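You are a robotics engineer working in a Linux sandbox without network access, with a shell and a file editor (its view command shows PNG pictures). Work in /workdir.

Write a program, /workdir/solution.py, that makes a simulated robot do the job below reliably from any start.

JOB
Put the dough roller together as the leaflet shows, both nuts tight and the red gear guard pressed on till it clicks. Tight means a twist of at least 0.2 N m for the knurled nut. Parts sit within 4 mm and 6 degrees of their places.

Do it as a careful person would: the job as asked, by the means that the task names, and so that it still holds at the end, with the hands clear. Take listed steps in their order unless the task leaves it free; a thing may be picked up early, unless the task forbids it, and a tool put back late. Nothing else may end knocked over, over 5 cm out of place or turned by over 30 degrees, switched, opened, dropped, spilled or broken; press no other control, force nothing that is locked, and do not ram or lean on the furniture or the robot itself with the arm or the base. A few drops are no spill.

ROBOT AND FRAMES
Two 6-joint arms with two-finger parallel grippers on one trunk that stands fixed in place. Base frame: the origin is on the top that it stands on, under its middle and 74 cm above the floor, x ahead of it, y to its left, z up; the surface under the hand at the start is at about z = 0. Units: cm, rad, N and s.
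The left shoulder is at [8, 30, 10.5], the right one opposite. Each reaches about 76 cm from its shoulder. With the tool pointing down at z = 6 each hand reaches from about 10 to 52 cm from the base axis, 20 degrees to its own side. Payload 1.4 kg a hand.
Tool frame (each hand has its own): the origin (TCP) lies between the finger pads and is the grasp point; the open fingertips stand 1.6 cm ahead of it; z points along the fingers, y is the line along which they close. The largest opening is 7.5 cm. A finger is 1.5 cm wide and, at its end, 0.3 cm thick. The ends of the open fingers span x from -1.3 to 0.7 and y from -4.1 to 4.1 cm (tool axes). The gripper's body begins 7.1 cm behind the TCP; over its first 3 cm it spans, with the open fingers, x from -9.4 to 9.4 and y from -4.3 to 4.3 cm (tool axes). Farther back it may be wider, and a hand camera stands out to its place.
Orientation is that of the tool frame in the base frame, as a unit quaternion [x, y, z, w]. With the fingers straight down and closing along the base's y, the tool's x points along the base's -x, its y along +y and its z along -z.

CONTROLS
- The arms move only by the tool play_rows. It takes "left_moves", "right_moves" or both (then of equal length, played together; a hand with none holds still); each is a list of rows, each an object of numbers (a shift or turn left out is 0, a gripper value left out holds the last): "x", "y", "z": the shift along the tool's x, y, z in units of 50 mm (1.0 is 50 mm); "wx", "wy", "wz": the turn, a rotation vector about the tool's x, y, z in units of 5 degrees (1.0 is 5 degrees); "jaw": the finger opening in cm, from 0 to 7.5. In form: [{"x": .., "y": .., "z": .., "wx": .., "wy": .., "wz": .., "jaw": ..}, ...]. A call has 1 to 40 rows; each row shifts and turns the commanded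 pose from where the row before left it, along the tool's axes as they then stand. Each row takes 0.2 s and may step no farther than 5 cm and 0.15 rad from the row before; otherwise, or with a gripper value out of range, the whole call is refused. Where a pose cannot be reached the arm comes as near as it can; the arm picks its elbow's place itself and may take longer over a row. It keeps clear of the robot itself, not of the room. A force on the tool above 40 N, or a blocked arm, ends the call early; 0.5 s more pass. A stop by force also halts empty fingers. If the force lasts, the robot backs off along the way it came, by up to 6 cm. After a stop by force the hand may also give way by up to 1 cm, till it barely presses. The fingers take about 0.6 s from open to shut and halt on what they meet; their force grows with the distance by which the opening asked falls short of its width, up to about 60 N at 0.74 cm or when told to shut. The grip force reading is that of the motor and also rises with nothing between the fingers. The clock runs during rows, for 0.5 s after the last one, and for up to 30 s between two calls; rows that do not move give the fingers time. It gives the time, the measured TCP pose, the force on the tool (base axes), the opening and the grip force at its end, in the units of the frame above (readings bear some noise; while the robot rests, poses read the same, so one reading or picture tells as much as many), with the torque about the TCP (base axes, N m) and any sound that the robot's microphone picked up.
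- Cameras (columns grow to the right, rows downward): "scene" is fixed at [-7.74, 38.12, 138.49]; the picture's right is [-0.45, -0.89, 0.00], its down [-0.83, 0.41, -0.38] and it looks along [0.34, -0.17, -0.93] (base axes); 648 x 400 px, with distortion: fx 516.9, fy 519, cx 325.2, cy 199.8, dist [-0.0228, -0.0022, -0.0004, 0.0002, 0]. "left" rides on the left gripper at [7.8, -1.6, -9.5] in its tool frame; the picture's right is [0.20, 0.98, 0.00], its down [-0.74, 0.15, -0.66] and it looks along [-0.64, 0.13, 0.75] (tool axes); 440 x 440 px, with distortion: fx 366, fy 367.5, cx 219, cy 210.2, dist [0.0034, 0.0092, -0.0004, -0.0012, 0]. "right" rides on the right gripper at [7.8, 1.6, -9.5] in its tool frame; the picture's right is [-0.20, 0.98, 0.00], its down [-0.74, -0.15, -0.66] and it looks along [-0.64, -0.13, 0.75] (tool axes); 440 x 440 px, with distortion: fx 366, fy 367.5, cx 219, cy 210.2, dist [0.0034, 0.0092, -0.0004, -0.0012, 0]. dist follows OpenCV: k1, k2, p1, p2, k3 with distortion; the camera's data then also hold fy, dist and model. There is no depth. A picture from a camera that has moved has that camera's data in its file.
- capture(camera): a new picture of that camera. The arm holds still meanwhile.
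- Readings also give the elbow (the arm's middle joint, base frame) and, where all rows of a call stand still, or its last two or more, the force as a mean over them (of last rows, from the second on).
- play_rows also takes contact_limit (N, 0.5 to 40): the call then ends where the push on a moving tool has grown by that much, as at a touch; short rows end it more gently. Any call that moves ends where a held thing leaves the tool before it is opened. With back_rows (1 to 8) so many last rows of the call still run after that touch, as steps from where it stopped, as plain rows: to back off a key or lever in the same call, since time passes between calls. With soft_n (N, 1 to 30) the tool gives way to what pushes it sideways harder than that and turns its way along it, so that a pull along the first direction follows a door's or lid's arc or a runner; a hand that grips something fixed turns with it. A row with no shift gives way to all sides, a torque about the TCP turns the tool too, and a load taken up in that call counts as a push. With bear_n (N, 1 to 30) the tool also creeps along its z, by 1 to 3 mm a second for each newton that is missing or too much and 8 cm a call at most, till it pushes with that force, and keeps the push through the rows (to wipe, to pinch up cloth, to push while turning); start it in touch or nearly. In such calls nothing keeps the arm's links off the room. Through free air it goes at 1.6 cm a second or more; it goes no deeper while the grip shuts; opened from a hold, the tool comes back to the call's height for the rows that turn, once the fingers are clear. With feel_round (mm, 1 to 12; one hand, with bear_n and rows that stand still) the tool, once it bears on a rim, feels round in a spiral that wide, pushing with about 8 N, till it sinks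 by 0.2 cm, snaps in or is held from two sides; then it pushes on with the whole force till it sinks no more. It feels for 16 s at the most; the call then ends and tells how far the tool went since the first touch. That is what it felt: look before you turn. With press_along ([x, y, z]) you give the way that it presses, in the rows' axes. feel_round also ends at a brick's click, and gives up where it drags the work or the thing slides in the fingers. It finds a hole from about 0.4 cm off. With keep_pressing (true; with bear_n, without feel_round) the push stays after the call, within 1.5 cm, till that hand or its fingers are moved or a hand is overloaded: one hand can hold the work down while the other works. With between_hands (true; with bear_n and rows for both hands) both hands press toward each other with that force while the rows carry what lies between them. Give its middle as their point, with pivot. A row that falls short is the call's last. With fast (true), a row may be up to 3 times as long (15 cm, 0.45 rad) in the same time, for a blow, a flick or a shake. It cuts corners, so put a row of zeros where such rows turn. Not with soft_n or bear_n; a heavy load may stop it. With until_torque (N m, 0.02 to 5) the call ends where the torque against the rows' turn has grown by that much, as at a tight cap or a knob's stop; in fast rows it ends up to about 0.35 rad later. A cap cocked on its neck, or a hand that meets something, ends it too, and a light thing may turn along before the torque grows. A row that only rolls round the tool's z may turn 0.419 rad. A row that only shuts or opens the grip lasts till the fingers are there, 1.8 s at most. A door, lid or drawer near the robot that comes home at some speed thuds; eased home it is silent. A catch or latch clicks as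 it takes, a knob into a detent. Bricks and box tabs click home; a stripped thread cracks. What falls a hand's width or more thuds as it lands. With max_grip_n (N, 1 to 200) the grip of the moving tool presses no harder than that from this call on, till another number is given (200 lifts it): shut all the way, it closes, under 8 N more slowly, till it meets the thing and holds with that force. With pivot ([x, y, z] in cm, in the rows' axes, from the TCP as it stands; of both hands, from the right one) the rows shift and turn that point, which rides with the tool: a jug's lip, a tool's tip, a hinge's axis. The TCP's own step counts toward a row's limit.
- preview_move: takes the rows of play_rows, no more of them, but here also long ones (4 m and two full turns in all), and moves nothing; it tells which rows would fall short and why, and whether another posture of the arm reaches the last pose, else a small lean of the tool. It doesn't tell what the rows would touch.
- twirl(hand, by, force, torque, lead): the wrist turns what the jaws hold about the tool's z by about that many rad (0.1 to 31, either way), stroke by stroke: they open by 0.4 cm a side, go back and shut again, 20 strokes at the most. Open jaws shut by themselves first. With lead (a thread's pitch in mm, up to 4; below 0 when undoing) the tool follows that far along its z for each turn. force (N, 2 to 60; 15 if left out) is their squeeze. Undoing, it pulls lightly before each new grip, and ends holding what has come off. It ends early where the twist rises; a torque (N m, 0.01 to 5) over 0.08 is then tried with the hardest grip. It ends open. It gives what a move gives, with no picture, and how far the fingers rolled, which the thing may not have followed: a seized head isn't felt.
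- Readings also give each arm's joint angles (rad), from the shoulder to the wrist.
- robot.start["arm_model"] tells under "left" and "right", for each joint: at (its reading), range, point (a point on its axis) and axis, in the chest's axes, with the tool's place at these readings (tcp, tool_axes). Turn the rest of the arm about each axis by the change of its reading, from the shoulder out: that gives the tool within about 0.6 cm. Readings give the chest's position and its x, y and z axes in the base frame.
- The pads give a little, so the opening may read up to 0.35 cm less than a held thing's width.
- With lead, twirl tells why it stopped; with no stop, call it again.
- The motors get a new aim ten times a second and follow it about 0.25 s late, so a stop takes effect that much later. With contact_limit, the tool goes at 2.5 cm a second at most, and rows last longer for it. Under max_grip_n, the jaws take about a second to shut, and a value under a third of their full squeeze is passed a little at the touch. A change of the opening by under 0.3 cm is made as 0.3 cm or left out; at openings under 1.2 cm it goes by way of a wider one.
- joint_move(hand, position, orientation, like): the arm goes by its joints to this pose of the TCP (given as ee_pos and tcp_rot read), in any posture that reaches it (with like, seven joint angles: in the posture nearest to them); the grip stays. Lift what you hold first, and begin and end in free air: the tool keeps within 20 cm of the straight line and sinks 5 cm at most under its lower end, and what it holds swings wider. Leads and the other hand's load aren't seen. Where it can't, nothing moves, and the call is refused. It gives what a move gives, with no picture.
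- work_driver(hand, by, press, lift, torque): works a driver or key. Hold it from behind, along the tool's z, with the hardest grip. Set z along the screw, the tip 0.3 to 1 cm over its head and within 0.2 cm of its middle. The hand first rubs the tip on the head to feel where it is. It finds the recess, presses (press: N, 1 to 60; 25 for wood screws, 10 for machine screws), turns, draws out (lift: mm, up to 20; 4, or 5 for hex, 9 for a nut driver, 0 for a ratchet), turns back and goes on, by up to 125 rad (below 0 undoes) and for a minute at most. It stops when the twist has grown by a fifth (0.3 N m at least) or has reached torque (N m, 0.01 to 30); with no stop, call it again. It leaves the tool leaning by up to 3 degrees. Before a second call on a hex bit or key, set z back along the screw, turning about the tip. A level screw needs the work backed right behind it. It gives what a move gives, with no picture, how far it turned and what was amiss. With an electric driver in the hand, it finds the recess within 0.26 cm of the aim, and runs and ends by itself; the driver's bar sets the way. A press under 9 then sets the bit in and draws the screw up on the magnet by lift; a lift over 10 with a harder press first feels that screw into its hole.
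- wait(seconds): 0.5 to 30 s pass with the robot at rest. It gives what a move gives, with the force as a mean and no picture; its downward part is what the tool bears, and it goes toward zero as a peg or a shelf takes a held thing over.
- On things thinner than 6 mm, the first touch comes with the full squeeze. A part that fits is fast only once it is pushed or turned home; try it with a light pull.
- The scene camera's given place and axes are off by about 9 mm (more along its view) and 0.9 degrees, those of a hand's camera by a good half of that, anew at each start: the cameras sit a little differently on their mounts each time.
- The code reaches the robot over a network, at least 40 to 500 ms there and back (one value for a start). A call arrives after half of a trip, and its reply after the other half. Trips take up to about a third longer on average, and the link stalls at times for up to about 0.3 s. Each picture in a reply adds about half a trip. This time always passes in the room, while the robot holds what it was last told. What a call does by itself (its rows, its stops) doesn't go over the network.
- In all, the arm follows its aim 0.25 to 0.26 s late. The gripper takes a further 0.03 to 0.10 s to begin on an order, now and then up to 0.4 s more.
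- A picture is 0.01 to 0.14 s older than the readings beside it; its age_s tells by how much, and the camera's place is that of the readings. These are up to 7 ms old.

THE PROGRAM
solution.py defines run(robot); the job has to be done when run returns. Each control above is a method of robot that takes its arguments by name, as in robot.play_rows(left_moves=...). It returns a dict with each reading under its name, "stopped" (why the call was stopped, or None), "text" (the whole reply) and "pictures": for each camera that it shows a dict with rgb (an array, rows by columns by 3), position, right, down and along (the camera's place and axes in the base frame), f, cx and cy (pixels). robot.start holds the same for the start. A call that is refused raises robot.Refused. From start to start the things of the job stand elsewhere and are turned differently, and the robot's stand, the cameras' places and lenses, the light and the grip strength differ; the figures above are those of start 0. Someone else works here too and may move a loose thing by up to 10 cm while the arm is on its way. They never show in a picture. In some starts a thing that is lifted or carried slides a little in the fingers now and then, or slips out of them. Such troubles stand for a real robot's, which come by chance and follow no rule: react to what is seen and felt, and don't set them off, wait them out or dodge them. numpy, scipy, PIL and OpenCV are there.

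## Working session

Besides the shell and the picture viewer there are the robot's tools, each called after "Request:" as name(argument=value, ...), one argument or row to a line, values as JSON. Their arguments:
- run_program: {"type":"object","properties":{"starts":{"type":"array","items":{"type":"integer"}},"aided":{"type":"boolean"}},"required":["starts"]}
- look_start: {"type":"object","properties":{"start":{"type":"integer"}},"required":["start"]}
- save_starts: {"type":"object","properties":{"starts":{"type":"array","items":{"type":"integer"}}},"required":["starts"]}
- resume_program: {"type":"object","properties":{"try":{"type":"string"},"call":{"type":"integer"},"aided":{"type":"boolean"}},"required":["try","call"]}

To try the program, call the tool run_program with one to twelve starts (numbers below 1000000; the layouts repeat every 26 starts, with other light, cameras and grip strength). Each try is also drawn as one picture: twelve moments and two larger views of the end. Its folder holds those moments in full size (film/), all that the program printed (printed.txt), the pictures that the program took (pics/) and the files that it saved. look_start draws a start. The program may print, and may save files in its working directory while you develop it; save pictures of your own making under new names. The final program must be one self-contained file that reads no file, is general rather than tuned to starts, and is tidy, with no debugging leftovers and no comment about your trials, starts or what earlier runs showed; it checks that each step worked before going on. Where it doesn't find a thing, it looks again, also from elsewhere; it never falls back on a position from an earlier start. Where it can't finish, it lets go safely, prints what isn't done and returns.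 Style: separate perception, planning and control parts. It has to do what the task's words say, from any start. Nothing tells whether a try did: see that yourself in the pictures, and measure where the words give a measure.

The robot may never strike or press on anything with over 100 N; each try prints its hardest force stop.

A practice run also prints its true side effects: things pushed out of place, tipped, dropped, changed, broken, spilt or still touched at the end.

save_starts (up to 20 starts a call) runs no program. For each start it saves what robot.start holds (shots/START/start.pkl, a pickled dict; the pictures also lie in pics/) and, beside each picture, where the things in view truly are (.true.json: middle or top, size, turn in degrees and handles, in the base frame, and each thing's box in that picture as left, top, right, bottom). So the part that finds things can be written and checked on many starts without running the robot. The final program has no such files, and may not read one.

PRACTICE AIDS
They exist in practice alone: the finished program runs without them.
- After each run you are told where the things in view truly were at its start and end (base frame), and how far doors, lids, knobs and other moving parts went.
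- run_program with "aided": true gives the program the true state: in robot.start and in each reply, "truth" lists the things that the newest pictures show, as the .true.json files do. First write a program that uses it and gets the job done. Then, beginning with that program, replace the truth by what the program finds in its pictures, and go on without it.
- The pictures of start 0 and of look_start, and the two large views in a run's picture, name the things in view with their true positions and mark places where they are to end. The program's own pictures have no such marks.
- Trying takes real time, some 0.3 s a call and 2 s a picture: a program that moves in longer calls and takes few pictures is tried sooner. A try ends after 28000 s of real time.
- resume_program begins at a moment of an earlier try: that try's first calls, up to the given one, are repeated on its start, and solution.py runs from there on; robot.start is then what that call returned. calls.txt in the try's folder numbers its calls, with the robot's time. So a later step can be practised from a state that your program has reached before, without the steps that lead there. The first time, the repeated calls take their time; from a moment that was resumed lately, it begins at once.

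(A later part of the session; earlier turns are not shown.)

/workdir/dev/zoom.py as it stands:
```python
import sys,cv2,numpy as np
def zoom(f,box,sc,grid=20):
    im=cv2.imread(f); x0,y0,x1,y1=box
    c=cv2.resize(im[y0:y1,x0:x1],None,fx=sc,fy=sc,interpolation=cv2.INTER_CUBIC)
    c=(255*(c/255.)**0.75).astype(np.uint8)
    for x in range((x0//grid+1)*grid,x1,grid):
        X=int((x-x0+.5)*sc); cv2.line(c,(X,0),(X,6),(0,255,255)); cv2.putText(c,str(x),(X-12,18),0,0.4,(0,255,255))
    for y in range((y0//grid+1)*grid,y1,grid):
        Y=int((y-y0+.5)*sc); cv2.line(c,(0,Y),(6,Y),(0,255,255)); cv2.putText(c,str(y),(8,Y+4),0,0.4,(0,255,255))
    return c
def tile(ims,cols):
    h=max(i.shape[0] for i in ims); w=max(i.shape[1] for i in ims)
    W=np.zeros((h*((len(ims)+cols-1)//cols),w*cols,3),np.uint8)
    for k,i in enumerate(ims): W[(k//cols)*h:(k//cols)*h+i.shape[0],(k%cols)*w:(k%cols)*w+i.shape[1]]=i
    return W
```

```bash
cd /workdir; echo -----; cat exp/aid.py; echo ----; cat exp/e17.py; echo ----; cat dev/lib.py dev/plan.py
```

```text
-----


# ---------------- dev only ----------------
import pickle, time, traceback, os, builtins
_LOG=None
def print(*a,**k):
    global _LOG
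    _LOG=_LOG or open('log.txt','w',buffering=1); builtins.print(*a,file=_LOG,**k)

np.set_printoptions(precision=2, suppress=True, linewidth=220)
NAMES={'short bearing':SHORT_BEARING,'tall bearing':TALL_BEARING,'bearing cap':CAP,'plain roll':PLAIN_ROLL,'handwheel roll':WHEEL_ROLL,'feed plate':PLATE,'knurled nut':NUT,'gear guard':GUARD,'roller frame':FRAME,'roll rest':ROLL_REST,'plate rest':PLATE_REST,'rolling pin':ROLLING_PIN}
def thing_of(t):
    k=NAMES[t['name']]; T=flat_pose(*t['centre'][:2],t['yaw']*DEG,t['centre'][2])
    off={FRAME:(-1.25,0,-6.9),PLAIN_ROLL:(-.85,0,0),WHEEL_ROLL:(1.4,0,0)}.get(k,(0,0,-t['size'][2]/2))
    return Thing(k,T@pose(off))
class Spy:
    def __init__(s,robot): s.r=robot; s.start=robot.start; s.Refused=robot.Refused; s.n=0; s.log=[('start',{},robot.start)]; s.truth=robot.start.get('truth'); s.loud=False
    def __getattr__(s,name):
        def f(**k):
            s.n+=1; r=getattr(s.r,name)(**k); s.log.append((name,k,r))
            if r.get('truth') and r.get('pictures'): s.truth=r['truth']
            extra={a:v for a,v in r.items() if not a.startswith(('left_','right_','chest','truth','pict','text','time','stopped','taken','stops')) and 'allow' not in a}
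            if name!='capture' and (r['stopped'] or extra or s.loud or name!='play_rows' or len(k)>1):
                h='left' if 'left_moves' in k or k.get('hand')=='left' else 'right'
                print(f'  #{s.n} {name}',{a:v for a,v in k.items() if 'moves' not in a},'STOP:'+str(r['stopped']).replace('the force on the tool changed by as much as was asked','touch').split('; the commanded')[0][:150] if r['stopped'] else '',r[h+'_ee_pos'],'F',r[h+'_contact_force'],'M',r[h+'_wrist_torque'],'o',r[h+'_opening'],extra or '')
            return r
        return f
def brief(T): return np.r_[T[:3,3],np.degrees(rotvec(T[:3,:3]))]
def spy_on(cls,name,show):
    old=getattr(cls,name)
    def new(self,*a,**k):
        out=old(self,*a,**k); show(self,out,*a); return out
    setattr(cls,name,new)
DRAWN=[]
def overlay(pic,items):
    im=cv2.resize((255*(pic.rgb[...,::-1]/255.)**0.8).astype(np.uint8),None,fx=2,fy=2,interpolation=cv2.INTER_CUBIC)
    for f,T in items:
        i=f.in_view(T)
        if not len(i): continue
        uv,n=f.layout(T,i); d,w=f.offsets(uv,n,1.0)
        for (u,v),ww in zip((uv+.5)*2-.5,w): cv2.circle(im,(int(u*16),int(v*16)),12,(0,255,0) if ww>.4 else (0,0,255),-1,cv2.LINE_AA,4)
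    return im
def aided_survey(job):
    spy=job.sight.robot; th=list(spy.start['truth'])
    for t in spy.capture(camera='scene')['truth']:
        if not any(u['name']==t['name'] and u['centre']==t['centre'] for u in th): th.append(t)
    w=job.world; w.things=[thing_of(t) for t in th if t['name'] in NAMES]; w.frame=w.loose(FRAME)[0]; job.true_frame=w.frame.pose.copy()
    w.table=np.array([(x,y) for x in range(14,56,2) for y in range(-56,57,2)],float)
def aided_refresh(job):
    w=job.world; G=w.frame.pose@inv(job.true_frame); seen=[thing_of(t) for t in job.sight.robot.capture(camera='scene')['truth'] if t['name'] in NAMES]
    for t in seen:
        if t.kind is FRAME or t.pose[2,3]>4.0 and t.kind not in (PLAIN_ROLL,WHEEL_ROLL): continue
        L=w.loose(t.kind)
        if L:
            o=min(L,key=lambda o:np.linalg.norm(o.pose[:2,3]-(G@t.pose)[:2,3]))
            if np.linalg.norm(o.pose[:2,3]-(G@t.pose)[:2,3])<12: o.pose=G@t.pose
def true_in_frame(job,kind):
    T=job.sight.robot.truth; F=[thing_of(t).pose for t in T if t['name']=='roller frame']; F=F[0] if F else job.true_frame
    return [(np.round((inv(F)@np.r_[t['centre'],1])[:3],1).tolist(),round(wrapped(t['yaw']*DEG-yaw_of(F))/DEG),t['tilt']) for t in T if NAMES.get(t['name']) is kind and np.linalg.norm(t['centre'][:2]-F[:2,3])<14]
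spy_on(Sight,'held_in',lambda s,out,p: print(f'  #{s.robot.n} held {out:.2f}',brief(s.world.holds[p.side].pose)))
spy_on(Sight,'thing_in',lambda s,out,p,t,*a: print(f'  #{s.robot.n} thing {t.kind.name} {out:.2f}',brief(t.pose)))
def show_mis(job,out,side,place):
    print(f'  #{job.sight.robot.n} off',np.r_[out[0][:3,3]-place[:3,3],np.degrees(rotvec(out[0][:3,:3]@place[:3,:3].T))],'frame',brief(job.world.frame.pose)[[0,1,5]])
spy_on(Job,'misplacement',show_mis)

def fetch(job,st):
    w=job.world; spy=job.sight.robot
    for attempt in range(5):
        try:
            job.park('left'); job.park('right'); aided_refresh(job)
            c,hop,th=min(((*GripPlanner(w,th,st).plan(),th) for th in w.loose(st.kind)),key=lambda x:x[0])
            side=hop.side; print('==',st.kind.name,side,round(c,1),hop.final,brief(hop.grip.pose),'#',spy.n)
            if w.calibration.count(side)<3: job.take_over(side); continue
            job.pick(th,hop)
            if not hop.final: job.put_down(hop); continue
            seat=inv(w.frame.pose)@hop.goal
            job.travel_to(side,w.frame.pose@shifted(seat,st.way[0]+UP*0.3)@inv(w.holds[side].pose))
            return side,th,seat
        except Setback as e:
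            print('setback',e); w.holds[side]=None; job.arms.set_jaw(side,5)

STEPS=leaflet_steps(); FLAT=[s for g in STEPS for s in g]; KINDS=list(NAMES.values())+[LEAFLET]
def save(job):
    w=job.world; S=job.sight; n=S.robot.n
    pickle.dump(dict(n=n,cal=vars(w.calibration),things=[(KINDS.index(t.kind),t.pose,t.exact) for t in w.things],seated={FLAT.index(s):w.things.index(t) for s,t in w.seated.items()},table=w.table,
        holds={h:(w.things.index(o.thing),o.pose,o.width) for h,o in w.holds.items() if o},given=S.given,mounts=S.mounts,shots={h:[vars(f) for f in v] for h,v in S.finger_shots.items()},true_frame=getattr(job,'true_frame',None),read=dict(job.arms.read)),open(f'state_{n}.pkl','wb')); print('SAVED',n)
def restore(spy):
    import glob
    job=Job.__new__(Job); w=job.world=World(); job.arms=Arms(spy,w)
    C=[pickle.load(open(f,'rb')) for f in glob.glob('/workdir/runs/'+open('/workdir/resume.txt').read().strip()+'*/state_*.pkl')]
    d=min(C,key=lambda d:sum(distance(d['read'][h],job.arms.read[h])[0] for h in SIDES)); spy.n=d['n']
    vars(w.calibration).update(d['cal']); w.things=[Thing(KINDS[k],T,e) for k,T,e in d['things']]; w.frame=w.loose(FRAME)[0]; w.seated={FLAT[s]:w.things[t] for s,t in d['seated'].items()}; w.table=d['table']
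    for h,(t,T,wd) in d['holds'].items(): w.holds[h]=Hold(w.things[t],T,wd)
    S=job.sight=Sight.__new__(Sight); S.robot,S.world,S.arms,S.given,S.mounts=spy,w,job.arms,d['given'],d['mounts']; S.finger_shots={h:[Fit(**f) for f in v] for h,v in d['shots'].items()}; job.true_frame=d['true_frame']; w.refresh()
    return job
----
def show_follow(A,out,side,postures,*a): print('   follow',side,len(postures),'goal',np.degrees(postures[-1]).round(1),'err',np.degrees(A.world.postures[side]-postures[-1]).round(1),'cart',brief(inv(tool_at(side,postures[-1]))@A.read[side]))
spy_on(Arms,'follow',show_follow)
def run(robot):
    spy=Spy(robot); job=Job(spy); w=job.world; A=job.arms
    try:
        aided_survey(job)
        st=FLAT[10]; side,th,seat=fetch(job,st); spy.loud=True
        job.line_up(side,shifted(seat,st.way[0])); T=job.line_up(side,shifted(seat,st.gate))
        A.tap(side,T,1.3); now,T=job.misplacement(side,seat); print('  TRUE',true_in_frame(job,GUARD))
        for f in (8,16,26):
            A.bear(side,f,2.4); r=A.reply; job.misplacement(side,seat); print('  TRUE',true_in_frame(job,GUARD))
            if r.get('heard'): break
        w.seated[st]=th; job.let_go(side,APPROACH+1); job.sight.look(side); print('  TRUE',true_in_frame(job,GUARD)); spy.loud=False
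        for st in FLAT[11:]:
            side,th,seat=fetch(job,st); job.sink(side,seat,st.gate[2])
            w.seated[st]=th; job.let_go(side,APPROACH); job.sight.look(side); print('  TRUE',true_in_frame(job,st.kind))
    except Exception: print(traceback.format_exc())
----
"""dev: loads the src modules as one namespace, plus log helpers"""
import glob,pickle,sys,json,time,os
os.environ.setdefault('OMP_NUM_THREADS','1'); os.environ.setdefault('OPENBLAS_NUM_THREADS','1')
import types,linecache
_src=''.join(open(f).read() for f in sorted(glob.glob('/workdir/src/*.py')))
open('/tmp/_all.py','w').write(_src)
exec(compile(_src,'/tmp/_all.py','exec'),globals())
sys.path.insert(0,'/workdir/dev')
from zoom import tile
np.set_printoptions(precision=3,suppress=True,linewidth=200)
def meas(r,h): return pose(r[h+'_ee_pos'],Rotation.from_quat(r[h+'_tcp_rot']).as_matrix())
def qread(r,h): return np.array(r[h+'_joint angles'])[[0,1,3,4,5,6]]
def loadlog(d):
    L=pickle.load(open(glob.glob(f'/workdir/runs/{d}*/log.pkl')[0],'rb')); out=[]; last=L[0][2]; prev=last
    for k,(n,a,r) in enumerate(L):
        if 'left_ee_pos' in r: prev=last; last=r
        for h,s in (r.get('pictures') or {}).items():
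            p=Picture(s); p.hand=h; p.read=last; p.prev=prev; p.truth=r.get('truth'); p.k=k; p.run=d; out.append(p)
    return out
def draw(pic,items,sc=2,boxx=None,every=1,base=None):
    im=cv2.resize((255*((pic.rgb if base is None else base)[...,::-1]/255.)**0.8).astype(np.uint8),None,fx=sc,fy=sc,interpolation=cv2.INTER_CUBIC)
    for it in items:
        sh,T=it[:2]; f=EdgeFitter(pic,sh,it[2] if len(it)>2 else ()); i=f.in_view(T)[::every]
        if not len(i): continue
        uv,n=f.layout(T,i); d,w=f.offsets(uv,n,1.0)
        for (u,v),ww in zip((uv+.5)*sc-.5,w): cv2.circle(im,(int(u*16),int(v*16)),12,(0,255,0) if ww>.4 else (0,0,255),-1,cv2.LINE_AA,4)
    if boxx is not None: x0,y0,x1,y1=[int(max(0,b)*sc) for b in boxx]; im=im[y0:y1,x0:x1]
    return im
def closeup(p,sh,T,size=300,items=None,pad=8):
    uv=p.pixels(apply(T,sh.corners)); c=(uv.min(0)+uv.max(0))/2; r=min(p.size.min()/2,np.ptp(uv,axis=0).max()/2+pad); c=np.clip(c,r,p.size-r)
    return draw(p,items if items is not None else [(sh,T)],size/(2*r),(c[0]-r,c[1]-r,c[0]+r,c[1]+r))[:size,:size]
def bundle(make,par,free,views,blurs,psig=0.3):
    """views: [pic,T,T0,trust]"""
    p0=dict(par)
    for sig in blurs:
        sh=make(par); dP=np.stack([(make({**par,k:par[k]+1e-4},sh).points-sh.points)/1e-4 for k in free],-1)
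        vis=[EdgeFitter(v[0],sh).in_view(v[1]) for v in views]
        for _ in range(2):
            m=len(free); A=np.eye(m)/psig**2; b=np.array([p0[k]-par[k] for k in free])/psig**2; back=[]
            for (p,T,T0,L),i in zip(views,vis):
                f=EdgeFitter(p,sh); uv,n=f.layout(T,i); d,w=f.offsets(uv,n,sig); J=f.jacobian(T,i,n); Jp=np.einsum('nk,nkm->nm',J[:,:3],dP[i]); W=w/sig**2/4
                H=J.T@(J*W[:,None])+L; C=J.T@(Jp*W[:,None]); g=J.T@(W*d)+L@step_to(T,T0); Hi=np.linalg.inv(H)
                A+=Jp.T@(Jp*W[:,None])-C.T@Hi@C; b+=Jp.T@(W*d)-C.T@Hi@g; back.append((Hi,C,g,w.mean()))
            x=np.linalg.solve(A,b)
            for k,v in zip(free,x): par[k]+=v
            for v,(Hi,C,g,_) in zip(views,back): v[1]=nudged(v[1],Hi@(g-C@x))
            sh=make(par,sh)
    sd=np.sqrt(np.diag(np.linalg.inv(A)))
    print(' '.join(f'{k}={par[k]:.3f}({s:.3f})' for k,s in zip(free,sd))); print('support',np.percentile([b[3] for b in back],[0,25,50,100]).round(2),len(back))
    return par
def loadpic(f):
    from PIL import Image
    d=json.load(open(f[:-4]+'.json')); d=d.get('camera',d); d['rgb']=np.array(Image.open(f).convert('RGB')); return Picture(d)
def brief(T): return np.r_[T[:3,3],np.degrees(rotvec(T[:3,:3]))]
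from sv import *
def world_of(s,quiet=True):
    """the true layout, with tilted plates laid flat"""
    p=shot(s); w=World(); w.postures={h:posture_for(h,meas(p.read,h)) for h in SIDES}; w.openings={h:7.5 for h in SIDES}
    o=Overview(w,p.read['pictures']['scene']); f=Finder(o.picture,o.tint,o.known,w.outline).search([LEAFLET],())
    for t in all_truth(s):
        if t['name'] in NAMES: th=thing_of(t); w.add(th.kind,th.pose)
    if f: w.add(LEAFLET,f[0].pose)
    w.outline=np.array([[-12,-80],[80,-80],[80,80],[-12,80]],float) if 0 else w.outline
    w.postures={h:parking(w,h,55*DEG) for h in SIDES}; return w
if __name__=='__main__':
  for s in map(int,sys.argv[1:]):
    w=world_of(s); t0=time.time(); line=f'{s:2d} '; tp=te=0
    for group in STAGES:
        todo=list(group); n=0
        while todo:
            th=w.loose(todo[0].kind); n+=1
            if not th: line+=' none'; break
            t2=time.time(); e=about_to_be_shut_in(w); te+=time.time()-t2
            if e: line+=' ['+e.kind.name+']'; th=[e]
            hop=best_hop([GripPlanner(w,t,st) for t in th for st in w.open_steps(t.kind)])
            if hop is None or hop.cost>100 or n>8: line+=' FAIL '+todo[0].kind.name+(' take' if hop is None else ' seat'); break
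            th,st=hop.thing,hop.step
            line+=f' {hop.side[0].upper()}{hop.cost-2.5:.1f}'; h=hop.side; t1=time.time()
            try:
                for o in SIDES:
                    if o!=h: w.postures[o]=parking(w,o,55*DEG)
                q=w.calibration.posture(h,backed_off(hop.start@hop.grip.pose)); p=find_path(w,h,q,opened(hop.grip.width,.8)); w.postures[h]=q; w.holds[h]=Hold(th,inv(hop.grip.pose),hop.grip.width)
                T=shifted(hop.goal@hop.grip.pose,w.frame.pose[:3,:3]@st.way[0] if hop.final else UP*APPROACH)
                q=w.calibration.posture(h,T); p2=find_path(w,h,q,hop.grip.width); w.postures[h]=q
            except Setback: line+=' NOPATH'+('2' if w.holds[h] else '1'); w.postures[h]=parking(w,h,55*DEG)
            tp+=time.time()-t1; w.holds[h]=None; th.pose=hop.goal
            if hop.final:
                w.seated[st]=th; w.refresh(); todo.remove(st)
                if st.kind is NUT: line+='s%d'%max(len(longest_stroke(w,x,th)) for x in SIDES)
        line+=' |'
    print(line,f' {time.time()-t0:.0f}s paths {tp:.0f}s ahead {te:.0f}s',flush=True)
```

View /workdir/start0/pics/000_scene.png

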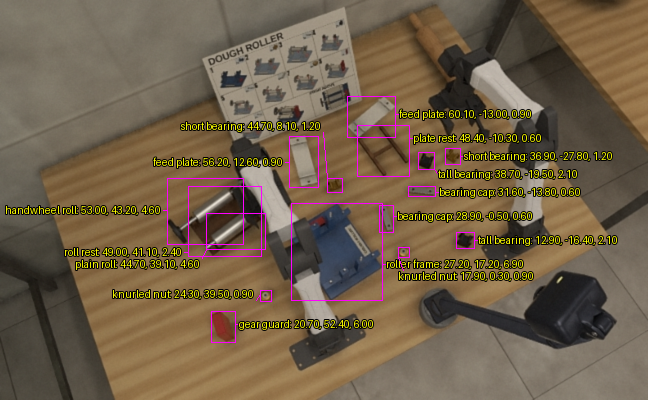

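```bash
cd /workdir; grep -h -i "heard" runs/02*/log.txt runs/01[5-9]*/log.txt 2>/dev/null | cut -c1-330 | sed 's/.*heard/heard/' | sort | uniq -c | sort -rn | head -12; grep -h "STOP" runs/02*/log.txt runs/01[2-9]*/log.txt | sed 's/.*STOP://' | cut -c1-70 | sed 's/\[.*//' | sort | uniq -c | sort -rn | head; ls runs | tail -12; cat dev/sv.py | head -40
```

```text
      2 heard': 'snap'}
      1 heard: thud
      1 heard': 'thud', 'fingers rolled': 1.047, 'strokes': 1}
      3 the jaws are shut, and hold nothing 
      3 the grip shut on nothing 
      2 stopped in row 7 (left hand): the held thing left the tool 
      2 stopped in row 4 (left hand): touch 
      2 stopped in row 3 (left hand): touch 
      2 stopped in row 3 (left hand): it sank and bears again, or is held from
      2 stopped in row 2 (left hand): touch 
      2 stopped in row 2 (left hand): the force on the tool passed its limit a
      1 stopped in row 8 (left hand): touch 
      1 stopped in row 7 (left hand): the force on the tool passed its limit a
015_start0
015_start15
015_start17
015_start3
016_start15
017_start15
018_start15
019_start15
020_start15
021_start15
022_start0
022_start15
from lib import *
NAMES={'short bearing':SHORT_BEARING,'tall bearing':TALL_BEARING,'bearing cap':CAP,'plain roll':PLAIN_ROLL,'handwheel roll':WHEEL_ROLL,'feed plate':PLATE,'knurled nut':NUT,'gear guard':GUARD,'roller frame':FRAME,'roll rest':ROLL_REST,'plate rest':PLATE_REST,'rolling pin':ROLLING_PIN}
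def thing_of(t):
    k=NAMES[t['name']]; T=flat_pose(*t['centre'][:2],t['yaw']*DEG,t['centre'][2])
    off={FRAME:(-1.25,0,-6.9),PLAIN_ROLL:(-.85,0,0),WHEEL_ROLL:(1.4,0,0)}.get(k,(0,0,-t['size'][2]/2))
    th=Thing(k,T@pose(off)); th.tilt=t['tilt']; return th
def shot(s):
    st=pickle.load(open(f'/workdir/shots/{s}/start.pkl','rb')); p=Picture(st['pictures']['scene']); p.read=st
    p.truth=json.load(open(f'/workdir/shots/{s}/pics/000_scene.true.json'))['things']; p.run=f's{s}'; p.layout=s%26; return p
def all_truth(layout):
    out=[]
    for s in (layout,layout+26):
        for f in glob.glob(f'/workdir/shots/{s}/pics/*.true.json'):
            for t in json.load(open(f))['things']:
                if not any(u['name']==t['name'] and np.linalg.norm(np.subtract(u['centre'],t['centre']))<1 for u in out): out.append(t)
    return out
def robot_solids(r): return [x for h in SIDES for x in arm_solids(h,posture_for(h,meas(r,h)),r[h+'_opening'])]
class Compound:
    """edge points of several shapes, in base axes"""
    def __init__(s,things):
        s.things=things; s.points=np.vstack([apply(t.pose,t.kind.shape.points) for t in things]); s.tangents=np.vstack([t.kind.shape.tangents@t.pose[:3,:3].T for t in things])
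    def seen_from(s,eye):
        out=[];o=0
        for t in s.things: out.append(o+t.kind.shape.seen_from(apply(inv(t.pose),eye))); o+=len(t.kind.shape.points)
        return np.concatenate(out)[::2]
def register_truth(p,things):
    p.veil=p.silhouette(robot_solids(p.read)+MAST,inv(p.pose),4)
    f=EdgeFitter(p,Compound([t for t in things if t.kind not in(ROLLING_PIN,) and (not t.tilt or t.kind.round_about==0)]))
    T=inv(p.pose); trust=carried(firmness(.6,.6,1.,.012,.012,.012),T)/4
    fit=f.refine(f.slide(T,20),T,trust,(3,2,1.4,1,0.8)); p.given=p.pose; p.pose=inv(fit.pose); return fit
def scenes():
    P=[]
    for d in pickle.load(open('/workdir/dev/scenes.pkl','rb')):
        p=Picture(d['shot']); p.shot=d['shot']; p.given=p.pose; p.true=d['true']; p.read=d['read']; p.run=d['run']; p.layout=d['layout']
        p.things=[thing_of(t) for t in all_truth(p.layout) if t['name'] in NAMES]; P.append(p)
    return P
```

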